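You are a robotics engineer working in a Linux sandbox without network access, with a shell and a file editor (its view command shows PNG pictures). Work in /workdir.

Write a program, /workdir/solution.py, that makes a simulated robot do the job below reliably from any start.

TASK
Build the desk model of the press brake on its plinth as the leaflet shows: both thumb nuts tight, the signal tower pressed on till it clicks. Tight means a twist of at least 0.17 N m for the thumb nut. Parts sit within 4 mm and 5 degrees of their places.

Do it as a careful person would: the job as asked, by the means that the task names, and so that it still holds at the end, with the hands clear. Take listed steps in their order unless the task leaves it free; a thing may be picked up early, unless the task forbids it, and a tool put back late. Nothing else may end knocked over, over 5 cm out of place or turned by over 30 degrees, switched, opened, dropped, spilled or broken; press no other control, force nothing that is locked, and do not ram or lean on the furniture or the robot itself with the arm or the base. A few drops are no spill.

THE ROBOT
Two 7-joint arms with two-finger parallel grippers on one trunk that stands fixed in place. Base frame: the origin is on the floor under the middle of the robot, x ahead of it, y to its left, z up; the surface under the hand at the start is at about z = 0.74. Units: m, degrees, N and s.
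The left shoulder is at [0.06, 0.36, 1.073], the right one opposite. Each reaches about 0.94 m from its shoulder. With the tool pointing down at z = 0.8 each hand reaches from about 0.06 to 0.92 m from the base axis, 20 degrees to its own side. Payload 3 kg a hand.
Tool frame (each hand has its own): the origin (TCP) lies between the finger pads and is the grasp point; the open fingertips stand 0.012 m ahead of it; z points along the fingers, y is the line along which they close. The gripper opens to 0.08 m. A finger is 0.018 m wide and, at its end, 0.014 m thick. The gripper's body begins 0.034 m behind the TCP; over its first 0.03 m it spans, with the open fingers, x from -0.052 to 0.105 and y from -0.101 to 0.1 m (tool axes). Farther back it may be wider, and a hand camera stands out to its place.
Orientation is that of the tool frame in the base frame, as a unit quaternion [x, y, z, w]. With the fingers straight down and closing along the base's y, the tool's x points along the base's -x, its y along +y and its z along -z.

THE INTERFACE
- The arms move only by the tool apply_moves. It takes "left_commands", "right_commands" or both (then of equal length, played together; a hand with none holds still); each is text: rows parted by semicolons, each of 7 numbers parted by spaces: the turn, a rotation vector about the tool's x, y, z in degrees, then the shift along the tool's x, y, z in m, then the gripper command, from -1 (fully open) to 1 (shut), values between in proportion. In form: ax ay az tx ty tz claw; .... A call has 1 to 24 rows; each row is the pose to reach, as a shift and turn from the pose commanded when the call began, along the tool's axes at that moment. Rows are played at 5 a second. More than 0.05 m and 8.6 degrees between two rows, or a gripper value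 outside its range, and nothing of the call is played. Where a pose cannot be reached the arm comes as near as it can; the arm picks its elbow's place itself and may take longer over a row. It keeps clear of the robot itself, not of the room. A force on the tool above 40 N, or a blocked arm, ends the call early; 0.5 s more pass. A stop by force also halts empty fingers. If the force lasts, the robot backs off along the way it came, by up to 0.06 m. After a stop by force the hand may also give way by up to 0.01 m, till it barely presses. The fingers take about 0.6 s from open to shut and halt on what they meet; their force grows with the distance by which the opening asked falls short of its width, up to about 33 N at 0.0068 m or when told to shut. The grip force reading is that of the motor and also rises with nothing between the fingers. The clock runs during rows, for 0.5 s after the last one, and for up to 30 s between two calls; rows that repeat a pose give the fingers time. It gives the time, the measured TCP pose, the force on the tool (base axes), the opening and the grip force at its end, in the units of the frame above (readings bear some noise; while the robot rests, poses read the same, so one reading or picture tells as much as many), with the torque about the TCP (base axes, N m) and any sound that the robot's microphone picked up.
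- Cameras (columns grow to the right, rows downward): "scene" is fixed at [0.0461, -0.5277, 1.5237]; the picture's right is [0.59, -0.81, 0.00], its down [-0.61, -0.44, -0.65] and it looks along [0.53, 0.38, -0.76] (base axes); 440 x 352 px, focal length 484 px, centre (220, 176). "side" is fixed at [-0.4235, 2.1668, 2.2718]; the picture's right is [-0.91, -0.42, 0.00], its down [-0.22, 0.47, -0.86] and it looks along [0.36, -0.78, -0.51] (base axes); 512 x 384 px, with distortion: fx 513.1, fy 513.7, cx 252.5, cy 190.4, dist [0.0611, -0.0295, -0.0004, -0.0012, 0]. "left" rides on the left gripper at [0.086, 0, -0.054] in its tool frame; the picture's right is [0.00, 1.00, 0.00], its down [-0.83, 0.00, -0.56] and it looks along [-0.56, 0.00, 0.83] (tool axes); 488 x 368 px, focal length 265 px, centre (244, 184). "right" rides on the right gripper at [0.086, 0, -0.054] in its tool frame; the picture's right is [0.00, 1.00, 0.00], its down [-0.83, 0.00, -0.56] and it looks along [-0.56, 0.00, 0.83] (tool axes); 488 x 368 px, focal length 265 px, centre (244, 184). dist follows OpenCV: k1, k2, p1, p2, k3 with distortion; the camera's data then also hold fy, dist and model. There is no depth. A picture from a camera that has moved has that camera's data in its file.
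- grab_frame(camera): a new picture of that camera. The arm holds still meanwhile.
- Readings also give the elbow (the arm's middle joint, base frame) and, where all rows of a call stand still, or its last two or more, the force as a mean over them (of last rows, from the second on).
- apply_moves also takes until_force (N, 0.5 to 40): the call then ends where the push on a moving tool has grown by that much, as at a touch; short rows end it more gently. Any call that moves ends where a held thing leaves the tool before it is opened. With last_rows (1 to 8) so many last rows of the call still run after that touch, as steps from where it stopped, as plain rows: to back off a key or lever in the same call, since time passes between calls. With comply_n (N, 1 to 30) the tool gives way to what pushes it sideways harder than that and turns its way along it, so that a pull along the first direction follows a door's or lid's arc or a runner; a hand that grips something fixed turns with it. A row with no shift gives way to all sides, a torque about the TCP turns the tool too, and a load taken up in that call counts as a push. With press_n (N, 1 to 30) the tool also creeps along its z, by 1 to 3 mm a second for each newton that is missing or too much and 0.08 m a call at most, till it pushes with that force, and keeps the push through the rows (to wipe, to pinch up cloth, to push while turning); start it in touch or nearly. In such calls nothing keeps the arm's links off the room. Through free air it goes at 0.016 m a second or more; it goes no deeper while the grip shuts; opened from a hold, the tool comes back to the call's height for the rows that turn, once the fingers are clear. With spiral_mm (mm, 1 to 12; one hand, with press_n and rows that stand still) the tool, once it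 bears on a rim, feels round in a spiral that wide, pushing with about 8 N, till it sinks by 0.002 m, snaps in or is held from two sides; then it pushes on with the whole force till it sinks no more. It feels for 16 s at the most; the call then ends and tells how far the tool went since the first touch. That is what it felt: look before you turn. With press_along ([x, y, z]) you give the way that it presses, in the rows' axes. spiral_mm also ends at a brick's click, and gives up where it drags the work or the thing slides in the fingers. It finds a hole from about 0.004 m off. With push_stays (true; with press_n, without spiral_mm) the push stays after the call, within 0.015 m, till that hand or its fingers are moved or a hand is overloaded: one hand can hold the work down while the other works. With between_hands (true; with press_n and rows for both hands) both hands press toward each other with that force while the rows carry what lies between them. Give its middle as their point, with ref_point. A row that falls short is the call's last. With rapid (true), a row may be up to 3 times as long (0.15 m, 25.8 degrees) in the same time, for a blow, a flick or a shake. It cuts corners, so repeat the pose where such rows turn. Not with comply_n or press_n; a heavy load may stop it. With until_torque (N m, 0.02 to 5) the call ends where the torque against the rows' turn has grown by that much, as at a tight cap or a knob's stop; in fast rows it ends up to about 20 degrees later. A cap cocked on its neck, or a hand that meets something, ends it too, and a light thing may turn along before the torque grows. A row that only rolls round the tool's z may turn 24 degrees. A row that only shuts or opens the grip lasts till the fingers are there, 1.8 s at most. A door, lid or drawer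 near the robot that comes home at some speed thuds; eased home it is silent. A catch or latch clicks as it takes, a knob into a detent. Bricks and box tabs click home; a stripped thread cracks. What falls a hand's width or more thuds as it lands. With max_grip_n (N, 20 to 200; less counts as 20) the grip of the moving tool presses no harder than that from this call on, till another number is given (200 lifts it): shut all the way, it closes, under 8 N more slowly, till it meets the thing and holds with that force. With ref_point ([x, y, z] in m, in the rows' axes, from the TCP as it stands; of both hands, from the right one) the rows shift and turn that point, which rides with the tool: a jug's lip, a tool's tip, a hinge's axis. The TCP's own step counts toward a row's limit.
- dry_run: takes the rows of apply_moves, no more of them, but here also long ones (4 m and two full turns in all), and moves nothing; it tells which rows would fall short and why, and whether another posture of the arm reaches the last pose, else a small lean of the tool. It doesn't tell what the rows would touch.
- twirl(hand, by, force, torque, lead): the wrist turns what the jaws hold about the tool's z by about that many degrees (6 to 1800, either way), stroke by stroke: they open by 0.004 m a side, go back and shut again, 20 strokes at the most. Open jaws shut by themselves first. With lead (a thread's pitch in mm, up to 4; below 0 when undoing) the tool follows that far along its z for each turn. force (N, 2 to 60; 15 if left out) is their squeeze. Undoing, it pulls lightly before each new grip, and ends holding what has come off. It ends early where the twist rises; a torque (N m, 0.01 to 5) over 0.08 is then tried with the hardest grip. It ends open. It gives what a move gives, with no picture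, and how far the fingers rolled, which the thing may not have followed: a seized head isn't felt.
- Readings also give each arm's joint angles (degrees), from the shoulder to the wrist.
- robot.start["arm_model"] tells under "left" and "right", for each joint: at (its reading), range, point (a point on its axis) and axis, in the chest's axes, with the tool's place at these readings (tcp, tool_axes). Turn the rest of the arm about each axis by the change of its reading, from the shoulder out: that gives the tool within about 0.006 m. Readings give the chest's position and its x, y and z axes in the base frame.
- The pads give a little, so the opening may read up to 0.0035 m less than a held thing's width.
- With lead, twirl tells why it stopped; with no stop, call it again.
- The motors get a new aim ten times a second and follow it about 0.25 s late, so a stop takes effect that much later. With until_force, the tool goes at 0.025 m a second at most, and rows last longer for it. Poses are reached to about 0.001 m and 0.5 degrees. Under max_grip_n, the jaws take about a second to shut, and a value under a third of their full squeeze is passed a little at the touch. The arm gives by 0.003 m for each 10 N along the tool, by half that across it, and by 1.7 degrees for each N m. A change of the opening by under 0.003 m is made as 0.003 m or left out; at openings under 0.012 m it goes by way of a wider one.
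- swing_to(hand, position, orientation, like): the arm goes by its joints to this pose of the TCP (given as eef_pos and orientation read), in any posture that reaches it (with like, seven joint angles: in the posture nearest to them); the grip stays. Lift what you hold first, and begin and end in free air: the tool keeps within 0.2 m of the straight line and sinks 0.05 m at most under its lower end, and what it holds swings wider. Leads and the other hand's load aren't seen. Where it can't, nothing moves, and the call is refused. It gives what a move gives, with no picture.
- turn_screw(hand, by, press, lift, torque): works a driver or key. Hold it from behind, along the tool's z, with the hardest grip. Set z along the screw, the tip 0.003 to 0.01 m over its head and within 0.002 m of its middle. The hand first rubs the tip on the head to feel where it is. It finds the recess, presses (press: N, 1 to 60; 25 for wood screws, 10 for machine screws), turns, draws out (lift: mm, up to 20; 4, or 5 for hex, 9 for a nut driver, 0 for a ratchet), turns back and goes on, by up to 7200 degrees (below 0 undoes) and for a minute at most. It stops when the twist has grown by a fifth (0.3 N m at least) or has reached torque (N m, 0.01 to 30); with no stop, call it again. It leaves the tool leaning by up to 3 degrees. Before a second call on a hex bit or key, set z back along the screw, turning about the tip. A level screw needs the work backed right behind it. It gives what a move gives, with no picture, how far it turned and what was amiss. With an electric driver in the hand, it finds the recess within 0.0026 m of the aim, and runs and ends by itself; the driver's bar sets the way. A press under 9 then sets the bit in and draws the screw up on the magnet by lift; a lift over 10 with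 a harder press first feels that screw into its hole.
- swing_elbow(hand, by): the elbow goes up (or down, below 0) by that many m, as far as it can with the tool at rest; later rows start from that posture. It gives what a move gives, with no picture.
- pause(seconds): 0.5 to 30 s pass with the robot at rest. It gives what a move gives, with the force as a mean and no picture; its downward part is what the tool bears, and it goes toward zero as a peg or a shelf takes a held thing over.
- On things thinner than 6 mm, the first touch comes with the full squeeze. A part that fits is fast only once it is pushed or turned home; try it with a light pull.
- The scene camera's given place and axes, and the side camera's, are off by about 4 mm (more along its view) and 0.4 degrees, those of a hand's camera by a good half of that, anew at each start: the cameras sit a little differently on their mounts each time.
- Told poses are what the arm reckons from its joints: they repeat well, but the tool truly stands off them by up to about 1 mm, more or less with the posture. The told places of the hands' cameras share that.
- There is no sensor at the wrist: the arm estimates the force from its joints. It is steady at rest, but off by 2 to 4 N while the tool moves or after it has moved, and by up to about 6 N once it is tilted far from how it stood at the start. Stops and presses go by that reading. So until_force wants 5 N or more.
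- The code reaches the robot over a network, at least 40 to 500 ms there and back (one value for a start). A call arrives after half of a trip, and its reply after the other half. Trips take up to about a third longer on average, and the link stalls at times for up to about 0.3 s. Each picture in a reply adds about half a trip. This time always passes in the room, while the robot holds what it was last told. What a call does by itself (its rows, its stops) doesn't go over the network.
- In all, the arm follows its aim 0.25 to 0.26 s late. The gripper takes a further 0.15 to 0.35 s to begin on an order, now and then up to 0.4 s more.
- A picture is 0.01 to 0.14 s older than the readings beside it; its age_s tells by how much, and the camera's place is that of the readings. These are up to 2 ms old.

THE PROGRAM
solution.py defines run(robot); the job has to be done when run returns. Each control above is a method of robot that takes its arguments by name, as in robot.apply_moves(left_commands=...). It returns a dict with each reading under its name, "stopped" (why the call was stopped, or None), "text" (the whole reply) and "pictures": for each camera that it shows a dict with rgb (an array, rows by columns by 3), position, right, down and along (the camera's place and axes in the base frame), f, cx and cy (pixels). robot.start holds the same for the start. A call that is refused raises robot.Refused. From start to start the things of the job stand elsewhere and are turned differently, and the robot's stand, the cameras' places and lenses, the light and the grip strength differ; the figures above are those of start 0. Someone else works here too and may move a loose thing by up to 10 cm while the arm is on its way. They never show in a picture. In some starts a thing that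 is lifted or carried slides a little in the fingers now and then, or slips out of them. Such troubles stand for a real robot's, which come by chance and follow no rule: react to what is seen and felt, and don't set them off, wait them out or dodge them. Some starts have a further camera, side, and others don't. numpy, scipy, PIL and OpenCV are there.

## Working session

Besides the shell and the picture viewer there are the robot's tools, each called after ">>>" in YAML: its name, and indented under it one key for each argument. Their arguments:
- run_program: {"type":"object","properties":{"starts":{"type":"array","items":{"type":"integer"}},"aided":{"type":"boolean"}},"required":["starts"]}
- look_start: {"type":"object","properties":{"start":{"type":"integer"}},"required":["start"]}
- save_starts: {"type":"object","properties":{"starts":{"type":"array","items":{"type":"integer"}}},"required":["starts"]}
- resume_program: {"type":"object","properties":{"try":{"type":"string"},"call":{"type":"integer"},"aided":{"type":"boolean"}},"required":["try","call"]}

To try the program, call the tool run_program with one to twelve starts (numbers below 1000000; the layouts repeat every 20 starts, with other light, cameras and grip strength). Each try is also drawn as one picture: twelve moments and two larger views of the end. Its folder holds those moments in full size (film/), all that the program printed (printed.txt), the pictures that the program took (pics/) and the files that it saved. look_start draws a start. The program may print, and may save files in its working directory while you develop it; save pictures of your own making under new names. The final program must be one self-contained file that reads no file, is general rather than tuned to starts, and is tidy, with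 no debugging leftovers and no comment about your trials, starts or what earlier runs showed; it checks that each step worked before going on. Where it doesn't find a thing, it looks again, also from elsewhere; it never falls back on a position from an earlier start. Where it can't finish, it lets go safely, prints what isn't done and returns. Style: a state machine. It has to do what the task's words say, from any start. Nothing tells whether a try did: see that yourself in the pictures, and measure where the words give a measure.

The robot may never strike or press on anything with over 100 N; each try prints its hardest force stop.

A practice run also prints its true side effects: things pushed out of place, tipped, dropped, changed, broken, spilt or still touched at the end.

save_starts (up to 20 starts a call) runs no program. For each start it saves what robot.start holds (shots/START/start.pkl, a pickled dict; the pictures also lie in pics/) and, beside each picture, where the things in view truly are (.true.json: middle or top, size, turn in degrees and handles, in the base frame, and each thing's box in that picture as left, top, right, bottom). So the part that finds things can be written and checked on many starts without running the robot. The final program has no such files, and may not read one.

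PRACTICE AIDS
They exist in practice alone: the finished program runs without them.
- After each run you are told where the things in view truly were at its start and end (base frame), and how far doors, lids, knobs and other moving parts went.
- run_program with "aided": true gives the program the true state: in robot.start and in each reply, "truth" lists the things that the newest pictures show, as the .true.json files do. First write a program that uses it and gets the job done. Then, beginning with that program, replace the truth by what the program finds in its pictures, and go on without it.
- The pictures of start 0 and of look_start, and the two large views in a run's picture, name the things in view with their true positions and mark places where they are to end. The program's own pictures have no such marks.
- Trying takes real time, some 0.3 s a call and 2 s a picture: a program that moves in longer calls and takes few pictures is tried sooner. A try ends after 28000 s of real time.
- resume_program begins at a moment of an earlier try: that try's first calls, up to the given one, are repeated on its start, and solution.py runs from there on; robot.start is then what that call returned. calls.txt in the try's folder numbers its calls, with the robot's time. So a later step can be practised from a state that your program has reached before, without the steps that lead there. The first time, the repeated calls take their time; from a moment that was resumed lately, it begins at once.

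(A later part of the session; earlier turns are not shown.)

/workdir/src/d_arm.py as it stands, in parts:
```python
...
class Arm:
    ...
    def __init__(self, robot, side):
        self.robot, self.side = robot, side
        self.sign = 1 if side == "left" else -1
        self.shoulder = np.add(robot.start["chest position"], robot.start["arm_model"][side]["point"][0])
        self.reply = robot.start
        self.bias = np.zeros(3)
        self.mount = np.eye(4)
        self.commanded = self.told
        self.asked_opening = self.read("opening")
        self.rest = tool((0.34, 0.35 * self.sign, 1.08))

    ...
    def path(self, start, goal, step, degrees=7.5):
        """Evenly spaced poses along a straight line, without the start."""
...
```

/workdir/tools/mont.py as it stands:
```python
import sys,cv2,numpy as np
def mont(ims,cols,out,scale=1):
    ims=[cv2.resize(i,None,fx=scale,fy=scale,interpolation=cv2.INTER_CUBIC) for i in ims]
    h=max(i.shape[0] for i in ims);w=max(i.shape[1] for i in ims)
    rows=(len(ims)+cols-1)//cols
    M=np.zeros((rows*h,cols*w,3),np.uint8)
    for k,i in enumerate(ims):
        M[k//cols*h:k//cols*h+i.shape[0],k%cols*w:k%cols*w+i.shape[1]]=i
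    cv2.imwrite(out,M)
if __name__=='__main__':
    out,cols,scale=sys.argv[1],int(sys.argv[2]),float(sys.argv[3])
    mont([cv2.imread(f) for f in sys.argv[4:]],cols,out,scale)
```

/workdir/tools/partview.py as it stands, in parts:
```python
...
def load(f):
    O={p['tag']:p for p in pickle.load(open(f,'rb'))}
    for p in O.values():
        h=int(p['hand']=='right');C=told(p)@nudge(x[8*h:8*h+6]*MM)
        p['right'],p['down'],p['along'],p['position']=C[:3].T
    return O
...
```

>>> run_program:
  starts: [20,21,22,23,24,25,26,27,28,29]
  aided: true

```text
start 20: the program ran to its end; ended at 99 s after 68 calls; force stops 0; side effects: none; picture: runs/009_start20/film.png
truly, at the start (base frame, m): model plinth middle [0.579, -0.025, 0.749], turned -84.0 degrees; model bed middle [0.63, 0.24, 0.772], turned -112.0 degrees; model die middle [0.756, -0.069, 0.748], turned 115.0 degrees; model back gauge middle [0.577, 0.261, 0.774], turned -112.0 degrees; side frame middle [0.627, -0.225, 0.815], turned -87.0 degrees; side frame middle [0.629, -0.275, 0.815], turned -87.0 degrees; tie bar middle [0.676, 0.221, 0.762], turned -112.0 degrees; model ram middle [0.722, 0.203, 0.775], turned -112.0 degrees; drive housing middle [0.441, -0.096, 0.76], turned -165.0 degrees; drive housing middle [0.463, 0.027, 0.76], turned -114.0 degrees; top cover middle [0.48, -0.341, 0.754], turned 159.0 degrees; fence post middle [0.611, -0.364, 0.796], turned -87.0 degrees; fence post middle [0.675, -0.361, 0.796], turned -87.0 degrees; fence panel middle [0.641, -0.321, 0.781], turned -87.0 degrees; thumb nut middle [0.475, -0.26, 0.747], turned -46.0 degrees; thumb nut middle [0.748, -0.377, 0.747], turned 77.0 degrees
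truly, at the end (base frame, m): model plinth middle [0.579, -0.025, 0.749], turned -84.0 degrees; model bed middle [0.63, 0.24, 0.772], turned -112.0 degrees; model die middle [0.756, -0.069, 0.748], turned 115.0 degrees; model back gauge middle [0.577, 0.261, 0.774], turned -112.0 degrees; side frame middle [0.627, -0.225, 0.815], turned -87.0 degrees; side frame middle [0.629, -0.275, 0.815], turned -87.0 degrees; tie bar middle [0.676, 0.221, 0.762], turned -112.0 degrees; model ram middle [0.722, 0.203, 0.775], turned -112.0 degrees; drive housing middle [0.441, -0.096, 0.76], turned -165.0 degrees; drive housing middle [0.463, 0.027, 0.76], turned -114.0 degrees; top cover middle [0.48, -0.341, 0.754], turned 159.0 degrees; fence post middle [0.611, -0.364, 0.796], turned -87.0 degrees; fence post middle [0.675, -0.361, 0.796], turned -87.0 degrees; fence panel middle [0.641, -0.321, 0.781], turned -87.0 degrees; thumb nut middle [0.475, -0.26, 0.747], turned -46.0 degrees; thumb nut middle [0.748, -0.377, 0.747], turned 77.0 degrees

start 21: the program ran to its end; ended at 110 s after 66 calls; force stops 0; side effects: none; picture: runs/009_start21/film.png
truly, at the start (base frame, m): model plinth middle [0.573, -0.079, 0.749], turned 134.0 degrees; model bed middle [0.571, 0.188, 0.772], turned -110.0 degrees; model die middle [0.37, -0.057, 0.748], turned 76.0 degrees; model back gauge middle [0.517, 0.208, 0.774], turned -110.0 degrees; side frame middle [0.556, -0.297, 0.815], turned -84.0 degrees; side frame middle [0.561, -0.347, 0.815], turned -84.0 degrees; tie bar middle [0.618, 0.17, 0.762], turned -110.0 degrees; model ram middle [0.664, 0.153, 0.775], turned -110.0 degrees; drive housing middle [0.419, 0.183, 0.76], turned 69.0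 degrees; drive housing middle [0.344, 0.168, 0.76], turned 69.0 degrees; top cover middle [0.406, -0.426, 0.754], turned -131.0 degrees; fence post middle [0.548, -0.437, 0.796], turned -84.0 degrees; fence post middle [0.612, -0.43, 0.796], turned -84.0 degrees; fence panel middle [0.575, -0.392, 0.781], turned -84.0 degrees; thumb nut middle [0.695, -0.27, 0.747], turned -131.0 degrees; thumb nut middle [0.428, 0.012, 0.747], turned 91.0 degrees
truly, at the end (base frame, m): model plinth middle [0.573, -0.079, 0.749], turned 134.0 degrees; model bed middle [0.571, 0.188, 0.772], turned -110.0 degrees; model die middle [0.37, -0.057, 0.748], turned 76.0 degrees; model back gauge middle [0.517, 0.208, 0.774], turned -110.0 degrees; side frame middle [0.556, -0.297, 0.815], turned -84.0 degrees; side frame middle [0.561, -0.347, 0.815], turned -84.0 degrees; tie bar middle [0.618, 0.17, 0.762], turned -110.0 degrees; model ram middle [0.664, 0.153, 0.775], turned -110.0 degrees; drive housing middle [0.419, 0.183, 0.76], turned 69.0 degrees; drive housing middle [0.344, 0.168, 0.76], turned 69.0 degrees; top cover middle [0.406, -0.426, 0.754], turned -131.0 degrees; fence post middle [0.548, -0.437, 0.796], turned -84.0 degrees; fence post middle [0.612, -0.43, 0.796], turned -84.0 degrees; fence panel middle [0.575, -0.392, 0.781], turned -84.0 degrees; thumb nut middle [0.695, -0.27, 0.747], turned -131.0 degrees; thumb nut middle [0.428, 0.012, 0.747], turned 91.0 degrees

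start 22: the program ran to its end; ended at 114 s after 62 calls; force stops 0; side effects: none; picture: runs/009_start22/film.png
truly, at the start (base frame, m): model plinth middle [0.63, -0.026, 0.749], turned 173.0 degrees; model bed middle [0.727, 0.289, 0.772], turned -96.0 degrees; model die middle [0.564, 0.247, 0.748], turned 16.0 degrees; model back gauge middle [0.671, 0.295, 0.774], turned -96.0 degrees; side frame middle [0.726, -0.173, 0.815], turned -90.0 degrees; side frame middle [0.726, -0.223, 0.815], turned -90.0 degrees; tie bar middle [0.777, 0.283, 0.762], turned -96.0 degrees; model ram middle [0.826, 0.278, 0.775], turned -96.0 degrees; drive housing middle [0.611, -0.19, 0.76], turned 116.0 degrees; drive housing middle [0.535, -0.191, 0.76], turned -97.0 degrees; top cover middle [0.558, -0.282, 0.754], turned 175.0 degrees; fence post middle [0.703, -0.312, 0.796], turned -90.0 degrees; fence post middle [0.767, -0.312, 0.796], turned -90.0 degrees; fence panel middle [0.735, -0.27, 0.781], turned -90.0 degrees; thumb nut middle [0.532, -0.141, 0.747], turned 108.0 degrees; thumb nut middle [0.889, -0.307, 0.747], turned -166.0 degrees
truly, at the end (base frame, m): model plinth middle [0.63, -0.026, 0.749], turned 173.0 degrees; model bed middle [0.727, 0.289, 0.772], turned -96.0 degrees; model die middle [0.564, 0.247, 0.748], turned 16.0 degrees; model back gauge middle [0.671, 0.295, 0.774], turned -96.0 degrees; side frame middle [0.726, -0.173, 0.815], turned -90.0 degrees; side frame middle [0.726, -0.223, 0.815], turned -90.0 degrees; tie bar middle [0.777, 0.283, 0.762], turned -96.0 degrees; model ram middle [0.826, 0.278, 0.775], turned -96.0 degrees; drive housing middle [0.611, -0.19, 0.76], turned 116.0 degrees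; drive housing middle [0.535, -0.191, 0.76], turned -97.0 degrees; top cover middle [0.558, -0.282, 0.754], turned 175.0 degrees; fence post middle [0.703, -0.312, 0.796], turned -90.0 degrees; fence post middle [0.767, -0.312, 0.796], turned -90.0 degrees; fence panel middle [0.735, -0.27, 0.781], turned -90.0 degrees; thumb nut middle [0.532, -0.141, 0.747], turned 108.0 degrees; thumb nut middle [0.889, -0.307, 0.747], turned -166.0 degrees

start 23: the program ran to its end; ended at 82 s after 52 calls; force stops 0; side effects: none; picture: runs/009_start23/film.png
truly, at the start (base frame, m): model plinth middle [0.804, -0.03, 0.749], turned 11.0 degrees; model bed middle [0.743, 0.218, 0.772], turned -91.0 degrees; model die middle [0.605, 0.28, 0.748], turned 48.0 degrees; model back gauge middle [0.686, 0.219, 0.774], turned -91.0 degrees; side frame middle [0.798, -0.225, 0.815], turned -105.0 degrees; side frame middle [0.785, -0.273, 0.815], turned -105.0 degrees; tie bar middle [0.793, 0.217, 0.762], turned -91.0 degrees; model ram middle [0.842, 0.216, 0.775], turned -91.0 degrees; drive housing middle [0.742, -0.149, 0.76], turned -12.0 degrees; drive housing middle [0.61, -0.094, 0.76], turned -1.0 degrees; top cover middle [0.607, -0.332, 0.754], turned 81.0 degrees; fence post middle [0.74, -0.353, 0.796], turned -105.0 degrees; fence post middle [0.802, -0.369, 0.796], turned -105.0 degrees; fence panel middle [0.782, -0.32, 0.781], turned -105.0 degrees; thumb nut middle [0.811, 0.087, 0.747], turned 110.0 degrees; thumb nut middle [0.571, -0.138, 0.747], turned -115.0 degrees
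truly, at the end (base frame, m): model plinth middle [0.804, -0.03, 0.749], turned 11.0 degrees; model bed middle [0.743, 0.218, 0.772], turned -91.0 degrees; model die middle [0.605, 0.28, 0.748], turned 48.0 degrees; model back gauge middle [0.686, 0.219, 0.774], turned -91.0 degrees; side frame middle [0.798, -0.225, 0.815], turned -105.0 degrees; side frame middle [0.785, -0.273, 0.815], turned -105.0 degrees; tie bar middle [0.793, 0.217, 0.762], turned -91.0 degrees; model ram middle [0.842, 0.216, 0.775], turned -91.0 degrees; drive housing middle [0.742, -0.149, 0.76], turned -12.0 degrees; drive housing middle [0.61, -0.094, 0.76], turned -1.0 degrees; top cover middle [0.607, -0.332, 0.754], turned 81.0 degrees; fence post middle [0.74, -0.353, 0.796], turned -105.0 degrees; fence post middle [0.802, -0.369, 0.796], turned -105.0 degrees; fence panel middle [0.782, -0.32, 0.781], turned -105.0 degrees; thumb nut middle [0.811, 0.087, 0.747], turned 110.0 degrees; thumb nut middle [0.571, -0.138, 0.747], turned -115.0 degrees

start 24: the program ran to its end; ended at 112 s after 64 calls; force stops 0; side effects: none; picture: runs/009_start24/film.png
truly, at the start (base frame, m): model plinth middle [0.669, -0.057, 0.749], turned 96.0 degrees; model bed middle [0.638, 0.264, 0.772], turned -111.0 degrees; model die middle [0.473, 0.282, 0.748], turned 143.0 degrees; model back gauge middle [0.585, 0.284, 0.774], turned -111.0 degrees; side frame middle [0.7, -0.219, 0.815], turned -85.0 degrees; side frame middle [0.705, -0.269, 0.815], turned -85.0 degrees; tie bar middle [0.684, 0.246, 0.762], turned -111.0 degrees; model ram middle [0.731, 0.228, 0.775], turned -111.0 degrees; drive housing middle [0.439, 0.023, 0.76], turned 120.0 degrees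; drive housing middle [0.49, 0.167, 0.76], turned 38.0 degrees; top cover middle [0.513, -0.465, 0.754], turned -146.0 degrees; fence post middle [0.689, -0.359, 0.796], turned -85.0 degrees; fence post middle [0.753, -0.354, 0.796], turned -85.0 degrees; fence panel middle [0.717, -0.315, 0.781], turned -85.0 degrees; thumb nut middle [0.772, 0.037, 0.747], turned 25.0 degrees; thumb nut middle [0.47, -0.041, 0.747], turned 71.0 degrees
truly, at the end (base frame, m): model plinth middle [0.669, -0.057, 0.749], turned 96.0 degrees; model bed middle [0.638, 0.264, 0.772], turned -111.0 degrees; model die middle [0.473, 0.282, 0.748], turned 143.0 degrees; model back gauge middle [0.585, 0.284, 0.774], turned -111.0 degrees; side frame middle [0.7, -0.219, 0.815], turned -85.0 degrees; side frame middle [0.705, -0.269, 0.815], turned -85.0 degrees; tie bar middle [0.684, 0.246, 0.762], turned -111.0 degrees; model ram middle [0.731, 0.228, 0.775], turned -111.0 degrees; drive housing middle [0.439, 0.023, 0.76], turned 120.0 degrees; drive housing middle [0.49, 0.167, 0.76], turned 38.0 degrees; top cover middle [0.513, -0.465, 0.754], turned -146.0 degrees; fence post middle [0.689, -0.359, 0.796], turned -85.0 degrees; fence post middle [0.753, -0.354, 0.796], turned -85.0 degrees; fence panel middle [0.717, -0.315, 0.781], turned -85.0 degrees; thumb nut middle [0.772, 0.037, 0.747], turned 25.0 degrees; thumb nut middle [0.47, -0.041, 0.747], turned 71.0 degrees

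start 25: the program crashed; ended at 0 s after 1 calls; force stops 0; side effects: none; picture: runs/009_start25/film.png
truly, at the start (base frame, m): model plinth middle [0.664, 0.049, 0.749], turned -159.0 degrees; model bed middle [0.675, 0.345, 0.772], turned -121.0 degrees; model die middle [0.474, 0.167, 0.748], turned -100.0 degrees; model back gauge middle [0.627, 0.375, 0.774], turned -121.0 degrees; side frame middle [0.744, -0.14, 0.815], turned -96.0 degrees; side frame middle [0.738, -0.189, 0.815], turned -96.0 degrees; tie bar middle [0.718, 0.319, 0.762], turned -121.0 degrees; model ram middle [0.76, 0.293, 0.775], turned -121.0 degrees; drive housing middle [0.53, 0.235, 0.76], turned -137.0 degrees; drive housing middle [0.49, 0.082, 0.76], turned -134.0 degrees; top cover middle [0.578, -0.143, 0.754], turned -86.0 degrees; fence post middle [0.706, -0.275, 0.796], turned -96.0 degrees; fence post middle [0.769, -0.282, 0.796], turned -96.0 degrees; fence panel middle [0.742, -0.237, 0.781], turned -96.0 degrees; thumb nut middle [0.455, -0.12, 0.747], turned 67.0 degrees; thumb nut middle [0.466, -0.216, 0.747], turned -25.0 degrees
truly, at the end (base frame, m): model plinth middle [0.664, 0.049, 0.749], turned -159.0 degrees; model bed middle [0.675, 0.345, 0.772], turned -121.0 degrees; model die middle [0.474, 0.167, 0.748], turned -100.0 degrees; model back gauge middle [0.627, 0.375, 0.774], turned -121.0 degrees; side frame middle [0.744, -0.14, 0.815], turned -96.0 degrees; side frame middle [0.738, -0.189, 0.815], turned -96.0 degrees; tie bar middle [0.718, 0.319, 0.762], turned -121.0 degrees; model ram middle [0.76, 0.293, 0.775], turned -121.0 degrees; drive housing middle [0.53, 0.235, 0.76], turned -137.0 degrees; drive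 housing middle [0.49, 0.082, 0.76], turned -134.0 degrees; top cover middle [0.578, -0.143, 0.754], turned -86.0 degrees; fence post middle [0.706, -0.275, 0.796], turned -96.0 degrees; fence post middle [0.769, -0.282, 0.796], turned -96.0 degrees; fence panel middle [0.742, -0.237, 0.781], turned -96.0 degrees; thumb nut middle [0.455, -0.12, 0.747], turned 67.0 degrees; thumb nut middle [0.466, -0.216, 0.747], turned -25.0 degrees
Traceback (most recent call last):
  File "solution.py", line 433, in run
    for a in arms: go(a,pose([0,0,max(0,1.08-a.pose[2,3])])@a.pose,a.rest)
                   ~~^^^^^^^^^^^^^^^^^^^^^^^^^^^^^^^^^^^^^^^^^^^^^^^^^^^^^
  File "solution.py", line 431, in go
    ok=a.go(*g,hold=2,**k)
  File "solution.py", line 404, in go
    return all(self.play(poses[first:first + 24], **options) for first in range(0, len(poses), 24))
  File "solution.py", line 404, in <genexpr>
    return all(self.play(poses[first:first + 24], **options) for first in range(0, len(poses), 24))
               ~~~~~~~~~^^^^^^^^^^^^^^^^^^^^^^^^^^^^^^^^^^^^
  File "solution.py", line 407, in play
    self.reply = self.robot.apply_moves(**self.rows(poses), **options)
                 ~~~~~~~~~~~~~~~~~~~~~~^^^^^^^^^^^^^^^^^^^^^^^^^^^^^^^
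Refused: -1.0025 is not a number from -1 to 1

start 26: the program ran to its end; ended at 91 s after 62 calls; force stops 0; side effects: none; picture: runs/009_start26/film.png
truly, at the start (base frame, m): model plinth middle [0.662, -0.014, 0.749], turned 91.0 degrees; model bed middle [0.644, 0.238, 0.772], turned -72.0 degrees; model die middle [0.508, -0.19, 0.748], turned -148.0 degrees; model back gauge middle [0.59, 0.22, 0.774], turned -72.0 degrees; side frame middle [0.676, -0.223, 0.815], turned -90.0 degrees; side frame middle [0.676, -0.273, 0.815], turned -90.0 degrees; tie bar middle [0.691, 0.253, 0.762], turned -72.0 degrees; model ram middle [0.738, 0.269, 0.775], turned -72.0 degrees; drive housing middle [0.779, 0.087, 0.76], turned 88.0 degrees; drive housing middle [0.809, 0.015, 0.76], turned -83.0 degrees; top cover middle [0.49, -0.349, 0.754], turned -108.0 degrees; fence post middle [0.653, -0.362, 0.796], turned -90.0 degrees; fence post middle [0.717, -0.362, 0.796], turned -90.0 degrees; fence panel middle [0.685, -0.32, 0.781], turned -90.0 degrees; thumb nut middle [0.772, -0.095, 0.747], turned -6.0 degrees; thumb nut middle [0.788, -0.411, 0.747], turned -166.0 degrees
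truly, at the end (base frame, m): model plinth middle [0.662, -0.014, 0.749], turned 91.0 degrees; model bed middle [0.644, 0.238, 0.772], turned -72.0 degrees; model die middle [0.508, -0.19, 0.748], turned -148.0 degrees; model back gauge middle [0.59, 0.22, 0.774], turned -72.0 degrees; side frame middle [0.676, -0.223, 0.815], turned -90.0 degrees; side frame middle [0.676, -0.273, 0.815], turned -90.0 degrees; tie bar middle [0.691, 0.253, 0.762], turned -72.0 degrees; model ram middle [0.738, 0.269, 0.775], turned -72.0 degrees; drive housing middle [0.779, 0.087, 0.76], turned 88.0 degrees; drive housing middle [0.809, 0.015, 0.76], turned -83.0 degrees; top cover middle [0.49, -0.349, 0.754], turned -108.0 degrees; fence post middle [0.653, -0.362, 0.796], turned -90.0 degrees; fence post middle [0.717, -0.362, 0.796], turned -90.0 degrees; fence panel middle [0.685, -0.32, 0.781], turned -90.0 degrees; thumb nut middle [0.772, -0.095, 0.747], turned -6.0 degrees; thumb nut middle [0.788, -0.411, 0.747], turned -166.0 degrees

start 27: the program crashed; ended at 0 s after 1 calls; force stops 0; side effects: none; picture: runs/009_start27/film.png
truly, at the start (base frame, m): model plinth middle [0.661, 0.113, 0.749], turned 170.0 degrees; model bed middle [0.653, 0.314, 0.772], turned -101.0 degrees; model die middle [0.488, -0.024, 0.748], turned -106.0 degrees; model back gauge middle [0.598, 0.325, 0.774], turned -101.0 degrees; side frame middle [0.695, -0.114, 0.815], turned -99.0 degrees; side frame middle [0.687, -0.164, 0.815], turned -99.0 degrees; tie bar middle [0.702, 0.304, 0.762], turned -101.0 degrees; model ram middle [0.751, 0.294, 0.775], turned -101.0 degrees; drive housing middle [0.6, 0.0, 0.76], turned -51.0 degrees; drive housing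 middle [0.445, 0.227, 0.76], turned -91.0 degrees; top cover middle [0.494, -0.176, 0.754], turned -142.0 degrees; fence post middle [0.651, -0.247, 0.796], turned -99.0 degrees; fence post middle [0.714, -0.257, 0.796], turned -99.0 degrees; fence panel middle [0.689, -0.211, 0.781], turned -99.0 degrees; thumb nut middle [0.426, -0.078, 0.747], turned -129.0 degrees; thumb nut middle [0.509, 0.209, 0.747], turned -18.0 degrees
truly, at the end (base frame, m): model plinth middle [0.661, 0.113, 0.749], turned 170.0 degrees; model bed middle [0.653, 0.314, 0.772], turned -101.0 degrees; model die middle [0.488, -0.024, 0.748], turned -106.0 degrees; model back gauge middle [0.598, 0.325, 0.774], turned -101.0 degrees; side frame middle [0.695, -0.114, 0.815], turned -99.0 degrees; side frame middle [0.687, -0.164, 0.815], turned -99.0 degrees; tie bar middle [0.702, 0.304, 0.762], turned -101.0 degrees; model ram middle [0.751, 0.294, 0.775], turned -101.0 degrees; drive housing middle [0.6, 0.0, 0.76], turned -51.0 degrees; drive housing middle [0.445, 0.227, 0.76], turned -91.0 degrees; top cover middle [0.494, -0.176, 0.754], turned -142.0 degrees; fence post middle [0.651, -0.247, 0.796], turned -99.0 degrees; fence post middle [0.714, -0.257, 0.796], turned -99.0 degrees; fence panel middle [0.689, -0.211, 0.781], turned -99.0 degrees; thumb nut middle [0.426, -0.078, 0.747], turned -129.0 degrees; thumb nut middle [0.509, 0.209, 0.747], turned -18.0 degrees
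Traceback (most recent call last):
  File "solution.py", line 433, in run
    for a in arms: go(a,pose([0,0,max(0,1.08-a.pose[2,3])])@a.pose,a.rest)
                   ~~^^^^^^^^^^^^^^^^^^^^^^^^^^^^^^^^^^^^^^^^^^^^^^^^^^^^^
  File "solution.py", line 431, in go
    ok=a.go(*g,hold=2,**k)
  File "solution.py", line 404, in go
    return all(self.play(poses[first:first + 24], **options) for first in range(0, len(poses), 24))
  File "solution.py", line 404, in <genexpr>
    return all(self.play(poses[first:first + 24], **options) for first in range(0, len(poses), 24))
               ~~~~~~~~~^^^^^^^^^^^^^^^^^^^^^^^^^^^^^^^^^^^^
  File "solution.py", line 407, in play
    self.reply = self.robot.apply_moves(**self.rows(poses), **options)
                 ~~~~~~~~~~~~~~~~~~~~~~^^^^^^^^^^^^^^^^^^^^^^^^^^^^^^^
Refused: -1.0025 is not a number from -1 to 1

start 28: the program ran to its end; ended at 96 s after 62 calls; force stops 0; side effects: none; picture: runs/009_start28/film.png
truly, at the start (base frame, m): model plinth middle [0.708, 0.023, 0.749], turned -88.0 degrees; model bed middle [0.722, 0.263, 0.772], turned -103.0 degrees; model die middle [0.531, 0.209, 0.748], turned -118.0 degrees; model back gauge middle [0.667, 0.276, 0.774], turned -103.0 degrees; side frame middle [0.775, -0.196, 0.815], turned -103.0 degrees; side frame middle [0.764, -0.245, 0.815], turned -103.0 degrees; tie bar middle [0.771, 0.252, 0.762], turned -103.0 degrees; model ram middle [0.819, 0.241, 0.775], turned -103.0 degrees; drive housing middle [0.823, -0.033, 0.76], turned -179.0 degrees; drive housing middle [0.505, -0.112, 0.76], turned 116.0 degrees; top cover middle [0.632, -0.368, 0.754], turned 101.0 degrees; fence post middle [0.722, -0.325, 0.796], turned -103.0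 degrees; fence post middle [0.784, -0.34, 0.796], turned -103.0 degrees; fence panel middle [0.762, -0.292, 0.781], turned -103.0 degrees; thumb nut middle [0.587, -0.165, 0.747], turned -45.0 degrees; thumb nut middle [0.594, 0.187, 0.747], turned 80.0 degrees
truly, at the end (base frame, m): model plinth middle [0.708, 0.023, 0.749], turned -88.0 degrees; model bed middle [0.722, 0.263, 0.772], turned -103.0 degrees; model die middle [0.531, 0.209, 0.748], turned -118.0 degrees; model back gauge middle [0.667, 0.276, 0.774], turned -103.0 degrees; side frame middle [0.775, -0.196, 0.815], turned -103.0 degrees; side frame middle [0.764, -0.245, 0.815], turned -103.0 degrees; tie bar middle [0.771, 0.252, 0.762], turned -103.0 degrees; model ram middle [0.819, 0.241, 0.775], turned -103.0 degrees; drive housing middle [0.823, -0.033, 0.76], turned -179.0 degrees; drive housing middle [0.505, -0.112, 0.76], turned 116.0 degrees; top cover middle [0.632, -0.368, 0.754], turned 101.0 degrees; fence post middle [0.722, -0.325, 0.796], turned -103.0 degrees; fence post middle [0.784, -0.34, 0.796], turned -103.0 degrees; fence panel middle [0.762, -0.292, 0.781], turned -103.0 degrees; thumb nut middle [0.587, -0.165, 0.747], turned -45.0 degrees; thumb nut middle [0.594, 0.187, 0.747], turned 80.0 degrees

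start 29: the program crashed; ended at 0 s after 1 calls; force stops 0; side effects: none; picture: runs/009_start29/film.png
truly, at the start (base frame, m): model plinth middle [0.682, 0.009, 0.749], turned 97.0 degrees; model bed middle [0.686, 0.3, 0.772], turned -83.0 degrees; model die middle [0.522, 0.079, 0.748], turned -159.0 degrees; model back gauge middle [0.63, 0.294, 0.774], turned -83.0 degrees; side frame middle [0.761, -0.187, 0.815], turned -89.0 degrees; side frame middle [0.761, -0.237, 0.815], turned -89.0 degrees; tie bar middle [0.736, 0.306, 0.762], turned -83.0 degrees; model ram middle [0.785, 0.312, 0.775], turned -83.0 degrees; drive housing middle [0.538, -0.14, 0.76], turned -154.0 degrees; drive housing middle [0.5, -0.004, 0.76], turned -116.0 degrees; top cover middle [0.578, -0.351, 0.754], turned 151.0 degrees; fence post middle [0.74, -0.326, 0.796], turned -89.0 degrees; fence post middle [0.804, -0.325, 0.796], turned -89.0 degrees; fence panel middle [0.771, -0.283, 0.781], turned -89.0 degrees; thumb nut middle [0.532, 0.159, 0.747], turned -166.0 degrees; thumb nut middle [0.788, -0.043, 0.747], turned 89.0 degrees
truly, at the end (base frame, m): model plinth middle [0.682, 0.009, 0.749], turned 97.0 degrees; model bed middle [0.686, 0.3, 0.772], turned -83.0 degrees; model die middle [0.522, 0.079, 0.748], turned -159.0 degrees; model back gauge middle [0.63, 0.294, 0.774], turned -83.0 degrees; side frame middle [0.761, -0.187, 0.815], turned -89.0 degrees; side frame middle [0.761, -0.237, 0.815], turned -89.0 degrees; tie bar middle [0.736, 0.306, 0.762], turned -83.0 degrees; model ram middle [0.785, 0.312, 0.775], turned -83.0 degrees; drive housing middle [0.538, -0.14, 0.76], turned -154.0 degrees; drive housing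 middle [0.5, -0.004, 0.76], turned -116.0 degrees; top cover middle [0.578, -0.351, 0.754], turned 151.0 degrees; fence post middle [0.74, -0.326, 0.796], turned -89.0 degrees; fence post middle [0.804, -0.325, 0.796], turned -89.0 degrees; fence panel middle [0.771, -0.283, 0.781], turned -89.0 degrees; thumb nut middle [0.532, 0.159, 0.747], turned -166.0 degrees; thumb nut middle [0.788, -0.043, 0.747], turned 89.0 degrees
Traceback (most recent call last):
  File "solution.py", line 433, in run
    for a in arms: go(a,pose([0,0,max(0,1.08-a.pose[2,3])])@a.pose,a.rest)
                   ~~^^^^^^^^^^^^^^^^^^^^^^^^^^^^^^^^^^^^^^^^^^^^^^^^^^^^^
  File "solution.py", line 431, in go
    ok=a.go(*g,hold=2,**k)
  File "solution.py", line 404, in go
    return all(self.play(poses[first:first + 24], **options) for first in range(0, len(poses), 24))
  File "solution.py", line 404, in <genexpr>
    return all(self.play(poses[first:first + 24], **options) for first in range(0, len(poses), 24))
               ~~~~~~~~~^^^^^^^^^^^^^^^^^^^^^^^^^^^^^^^^^^^^
  File "solution.py", line 407, in play
    self.reply = self.robot.apply_moves(**self.rows(poses), **options)
                 ~~~~~~~~~~~~~~~~~~~~~~^^^^^^^^^^^^^^^^^^^^^^^^^^^^^^^
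Refused: -1.0025 is not a number from -1 to 1
```

```bash
cd /workdir && sed -i 's/self.asked_opening = self.read("opening")/self.asked_opening = FULL_OPENING/' src/d_arm.py && cut -c1-700 runs/009_start22/log.txt; grep -h False runs/009_start*/log.txt | cut -c1-400
```

```text
left True 0 [0.34 0.35 1.08] [-0.1 -0.2  0.5  0.   0.   0. ] [7.1, -52.0, -4.4, 160.7, -3.7, 71.2, 5.6] [-0.1359, 0.391, 1.332] []
right True 0 [ 0.34 -0.35  1.08] [-0.3 -0.2  0.6  0.   0.   0. ] [2.7, -51.8, -0.6, 160.8, -0.5, 71.0, 2.5] [-0.1368, -0.3701, 1.3331] []
left True 0 [0.515 0.33  1.033] [ 0.1 -0.7 -0.3  1.9 -1.6  0.5] [9.2, 5.1, -6.2, 115.5, 2.1, 89.3, 2.2] [0.1699, 0.351, 1.3799] []
left True 0.98 [0.753 0.33  1.039] [ 0.1 -0.2 -0.3  1.6  0.6  2.3] [4.8, 48.7, -5.4, 47.0, 4.5, 104.4, 0.7] [0.351, 0.3429, 1.22] []
left False 1.48 [0.753 0.07  1.039] [  0.3 147.2   0.4   1.6  -1.3   2.3] [11.1, 59.6, -2.6, 27.6, 6.0, 112.4, 10.6] [0.3691, 0.3031, 1.1619] []
left True 0 [0.515 0.07  1.033] [ 0.4 -0.7  0.5 -3.7  4.7 -9.3] [22.1, 17.2, 6.1, 99.7, 11.8, 90.3, 26.0] [0.2162, 0.287, 1.3509] []
left True 0.82 [ 0.615 -0.058  0.93 ] [ 0.7  0.1 -0.1  1.7  1.1  1.2] [40.0, 33.9, -3.5, 91.2, 2.3, 54.8, 100.6] [0.2511, 0.2069, 1.2892] []
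left True 0 [0.566 0.004 0.926] [ 0.3 -0.1  0.2 -0.9  4.5 -1.3] [25.5, 19.1, 10.0, 119.1, -9.3, 32.7, 17.2] [0.2171, 0.2691, 1.3451] []
left True 0.34 [ 0.623 -0.053  0.933] [-0.3 -0.6 -0.2  2.4  0.5  3.7] [29.2, 41.2, 15.9, 78.9, -29.4, 73.4, -51.3] [0.2829, 0.2089, 1.2592] []
left True 0 [0.648 0.042 0.926] [-0.1  0.1 -0.2 -6.8  2.7  2.1] [2.8, 31.8, 27.0, 100.9, -5.8, 48.0, -75.3] [0.2868, 0.312, 1.303] []
left True 0 [ 0.57  -0.021  0.934] [ 0.3 -0.6 -0.3 -1.8  0.9  1.3] [16.5, 20.0, 20.2, 120.7, -59.5, 24.3, -99.2] [0.2249, 0.2811, 1.343] []
{'stopped': None, 'text': 'left hand would fall short: row 1, 2, 3 (row 1: joint 7 at its end (1 is at the shoulder); short by 0.109 m and 82.0 degrees; another posture of the arm reaches the last pose)', 'left hand would fall short': 'row 1, 2, 3 (row 1: joint 7 at its end (1 is at the shoulder); short by 0.109 m and 82.0 degrees; another posture of the arm reaches the last pose)', 'pictures': {}}
{'stopped': None, 'text': 'left hand would fall short: row 1 (row 1: joint 7 at its end (1 is at the shoulder); short by 0.109 m and 82.0 degrees; another posture of the arm reaches the last pose)', 'left hand would fall short': 'row 1 (row 1: joint 7 at its end (1 is at the shoulder); short by 0.109 m and 82.0 degrees; another posture of the arm reaches the last pose)', 'pictures': {}}
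left True 0 [0.5  0.15 1.  ] [-0.1  0.1  0.4 -4.   0.   2. ] [8.3, -5.2, 17.1, 135.7, 1.8, 49.4, 24.1] [0.1059, 0.329, 1.3948] []
left True 0 [0.721 0.291 0.91 ] [ 0.3  0.8  0.3  1.7 -2.2 -0.9] [-2.0, 30.7, 8.9, 100.2, -5.7, 49.5, -5.5] [0.2919, 0.355, 1.3028] []
left True 0 [0.558 0.249 0.91 ] [ 0.4 -0.5 -0.8 -0.   0.  -1.2] [0.4, 8.0, 12.1, 135.2, -2.7, 37.1, -0.3] [0.184, 0.342, 1.3749] []
left True 0 [0.34 0.35 1.08] [ 0.  -0.5 -0.1  2.  -2.  -4. ] [-3.2, -52.1, 4.7, 160.7, 3.9, 71.3, -1.4] [-0.1381, 0.342, 1.3319] []
right True 0 [ 0.515 -0.33   1.033] [-0.1  0.2 -0.7  0.5  2.2 -1.9] [3.5, 5.3, -0.5, 115.2, 1.6, 89.6, 2.5] [0.1709, -0.3538, 1.38] []
right True 0.98 [ 0.753 -0.33   1.039] [ 0.5 -0.4 -0.3 -2.3  0.6  1.6] [2.5, 48.7, -0.7, 46.9, 1.3, 104.5, 2.1] [0.3522, -0.348, 1.2198] []
right False 1.48 [ 0.753 -0.07   1.039] [   1.9 -136.9    1.6   -2.     0.6   -0.3] [10.8, 59.9, 1.1, 27.1, 3.3, 112.5, 12.4] [0.369, -0.299, 1.1599] []
right True 0 [ 0.515 -0.07   1.033] [ 0.1 -0.6  0.6  3.9 -6.   1. ] [17.8, 17.0, 10.9, 100.3, 10.5, 89.5, 26.5] [0.2169, -0.2929, 1.3521] []
right True 0.74 [0.615 0.006 0.93 ] [-0.4  0.1  0.1  1.1  1.7 -1.2] [33.1, 28.8, 0.3, 99.6, -0.1, 51.6, 98.3] [0.2479, -0.237, 1.3098] []
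right True 0 [ 0.566 -0.056  0.926] [ 0.5 -0.3  0.2  1.8  0.6  1.2] [17.8, 15.1, 13.2, 125.6, -8.8, 29.9, 12.6] [0.207, -0.293, 1.357] []
right True 0 [0.623 0.001 0.933] [-0.  -0.2  0.4  2.8 -1.7  1.6] [22.5, 35.0, 18.3, 90.0, -31.1, 68.1, -51.8] [0.2772, -0.2418, 1.2869] []
right True 0 [ 0.648 -0.094  0.926] [-0.2 -0.2  0.  -1.8  1.5 -3. ] [-3.6, 28.7, 28.7, 105.9, -4.8, 47.3, -80.1] [0.277, -0.3339, 1.3149] []
right True 0 [ 0.57  -0.031  0.934] [ 0.   0.3  0.2 -0.6 -1.1  0.1] [10.0, 16.0, 21.3, 126.9, -61.3, 20.2, -100.5] [0.213, -0.302, 1.355] []
{'stopped': None, 'text': 'right hand would fall short: row 1, 2, 3 (row 1: joint 7 at its end (1 is at the shoulder); short by 0.088 m and 84.0 degrees; another posture of the arm reaches the last pose)', 'right hand would fall short': 'row 1, 2, 3 (row 1: joint 7 at its end (1 is at the shoulder); short by 0.088 m and 84.0 degrees; another posture of the arm reaches the last pose)', 'pictures': {}}
{'stopped': None, 'text': 'right hand would fall short: row 1 (row 1: joint 7 at its end (1 is at the shoulder); short by 0.088 m and 84.0 degrees; another posture of the arm reaches the last pose)', 'right hand would fall short': 'row 1 (row 1: joint 7 at its end (1 is at the shoulder); short by 0.088 m and 84.0 degrees; another posture of the arm reaches the last pose)', 'pictures': {}}
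right True 0 [ 0.5  -0.15  1.  ] [ 0.2  0.3 -0.1  0.   0.   0. ] [4.4, -5.3, 21.0, 135.7, 2.5, 49.4, 23.6] [0.105, -0.327, 1.395] []
right True 0 [ 0.605 -0.192  0.91 ] [ 0.1  0.   0.2  4.2 -1.5  0.9] [1.0, 17.0, 16.5, 122.7, -7.8, 41.1, 7.7] [0.2279, -0.334, 1.3521] []
right True 0 [ 0.529 -0.193  0.91 ] [-0.  -0.1  0.2  1.7  2.2  0.9] [1.0, 6.6, 18.5, 137.5, -3.7, 36.3, 7.3] [0.174, -0.332, 1.3779] []
right True 0 [ 0.552 -0.284  0.91 ] [ 0.1  0.  -0.4  1.7  2.2  0.9] [-5.0, 6.4, 13.7, 137.5, -2.7, 36.4, -4.2] [0.176, -0.351, 1.3779] []
right True 0 [ 0.729 -0.272  0.91 ] [-0.1  0.1 -0.3  1.7  2.2  0.9] [-1.9, 32.6, 10.9, 97.2, -7.7, 51.1, -2.9] [0.2989, -0.352, 1.2962] []
right True 0 [ 0.526 -0.143  0.91 ] [0.4 0.1 0.3 1.7 2.2 0.9] [7.2, 8.9, 17.7, 134.3, -4.6, 37.3, 13.3] [0.1831, -0.3192, 1.3731] []
right True 0 [ 0.34 -0.35  1.08] [ 0.5 -0.2  1.  -2.  -2.  -4. ] [-3.1, -52.2, 4.5, 160.9, 3.8, 71.2, -1.7] [-0.1388, -0.343, 1.3322] []
left False 1.48 [0.753 0.07  1.039] [ 8.00e-01  1.44e+02 -1.00e-01 -1.60e+00 -3.30e+00 -2.30e+00] [10.6, 59.5, 0.3, 27.7, 3.6, 112.3, 11.7] [0.3691, 0.302, 1.162] []
right False 1.48 [ 0.753 -0.07   1.039] [   0.7 -144.6    0.2   -3.9   -1.3   -0.7] [10.0, 60.7, 1.9, 25.5, 2.5, 113.3, 11.9] [0.3709, -0.3022, 1.156] []
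left False 1.48 [0.753 0.07  1.039] [  1.  135.8   1.4  -3.6  -5.3  -2.7] [11.4, 60.2, -0.3, 26.5, 4.2, 112.5, 12.3] [0.3688, 0.2979, 1.1582] []
right False 1.48 [ 0.753 -0.07   1.039] [   1.4 -142.6    0.3    3.6   -3.3    2.7] [10.8, 61.7, -0.1, 23.7, 3.9, 114.1, 11.9] [0.3718, -0.3001, 1.1501] []
left False 1.48 [0.753 0.07  1.039] [  0.3 147.2   0.4   1.6  -1.3   2.3] [11.1, 59.6, -2.6, 27.6, 6.0, 112.4, 10.6] [0.3691, 0.3031, 1.1619] []
right False 1.48 [ 0.753 -0.07   1.039] [   1.9 -136.9    1.6   -2.     0.6   -0.3] [10.8, 59.9, 1.1, 27.1, 3.3, 112.5, 12.4] [0.369, -0.299, 1.1599] []
left False 1.48 [0.753 0.07  1.039] [  1.2 145.2   0.9  -2.3   2.6   1.6] [10.5, 60.2, 0.4, 26.5, 3.5, 113.0, 11.5] [0.3699, 0.3019, 1.1581] []
right False 1.48 [ 0.753 -0.07   1.039] [   1.5 -136.7    0.8   -1.6   -5.3   -2.3] [11.5, 61.7, -1.3, 23.7, 5.3, 113.9, 11.9] [0.3709, -0.299, 1.1498] []
left False 1.48 [0.753 0.07  1.039] [  1.1 142.6   0.2  -1.6  -3.3  -2.3] [9.7, 58.5, 3.6, 29.6, 1.0, 111.4, 12.3] [0.3669, 0.3021, 1.1679] []
right False 1.48 [ 0.753 -0.07   1.039] [   1.2 -142.8    0.8    2.3    0.6   -1.6] [10.4, 59.9, 1.2, 27.0, 2.9, 112.7, 11.8] [0.3691, -0.3011, 1.1599] []
left False 1.48 [0.753 0.07  1.039] [  1.  145.1  -0.   -2.3  -3.3   1.6] [11.0, 59.4, -1.2, 27.8, 4.7, 112.3, 11.1] [0.369, 0.302, 1.1627] []
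right False 1.48 [ 0.753 -0.07   1.039] [   1.6 -136.1    0.8   -2.3   -3.3    1.6] [10.2, 59.8, 3.2, 27.3, 1.7, 112.3, 12.8] [0.3692, -0.2989, 1.161] []
left False 1.48 [0.753 0.07  1.039] [  0.7 146.6   0.7   0.    0.6   0. ] [9.9, 59.4, 1.8, 27.9, 2.4, 112.3, 11.6] [0.3692, 0.3029, 1.163] []
right False 1.48 [ 0.753 -0.07   1.039] [   0.8 -149.4    0.8    1.6    0.6    2.3] [12.7, 58.2, -7.4, 30.3, 9.5, 111.5, 9.7] [0.3661, -0.302, 1.1699] []
```

```bash
cd /workdir && python -c "
import pickle,sys
sys.path[:0]=['tools']
from mont import mont
ims=[]
for s in (22,23):
  ims+=[p['rgb'][...,::-1] for p in pickle.load(open(f'runs/009_start{s}/views.pkl','rb')) if p['tag']=='survey']
mont(ims,4,'view/a.png',1)
"
```

```text
(no output)
```

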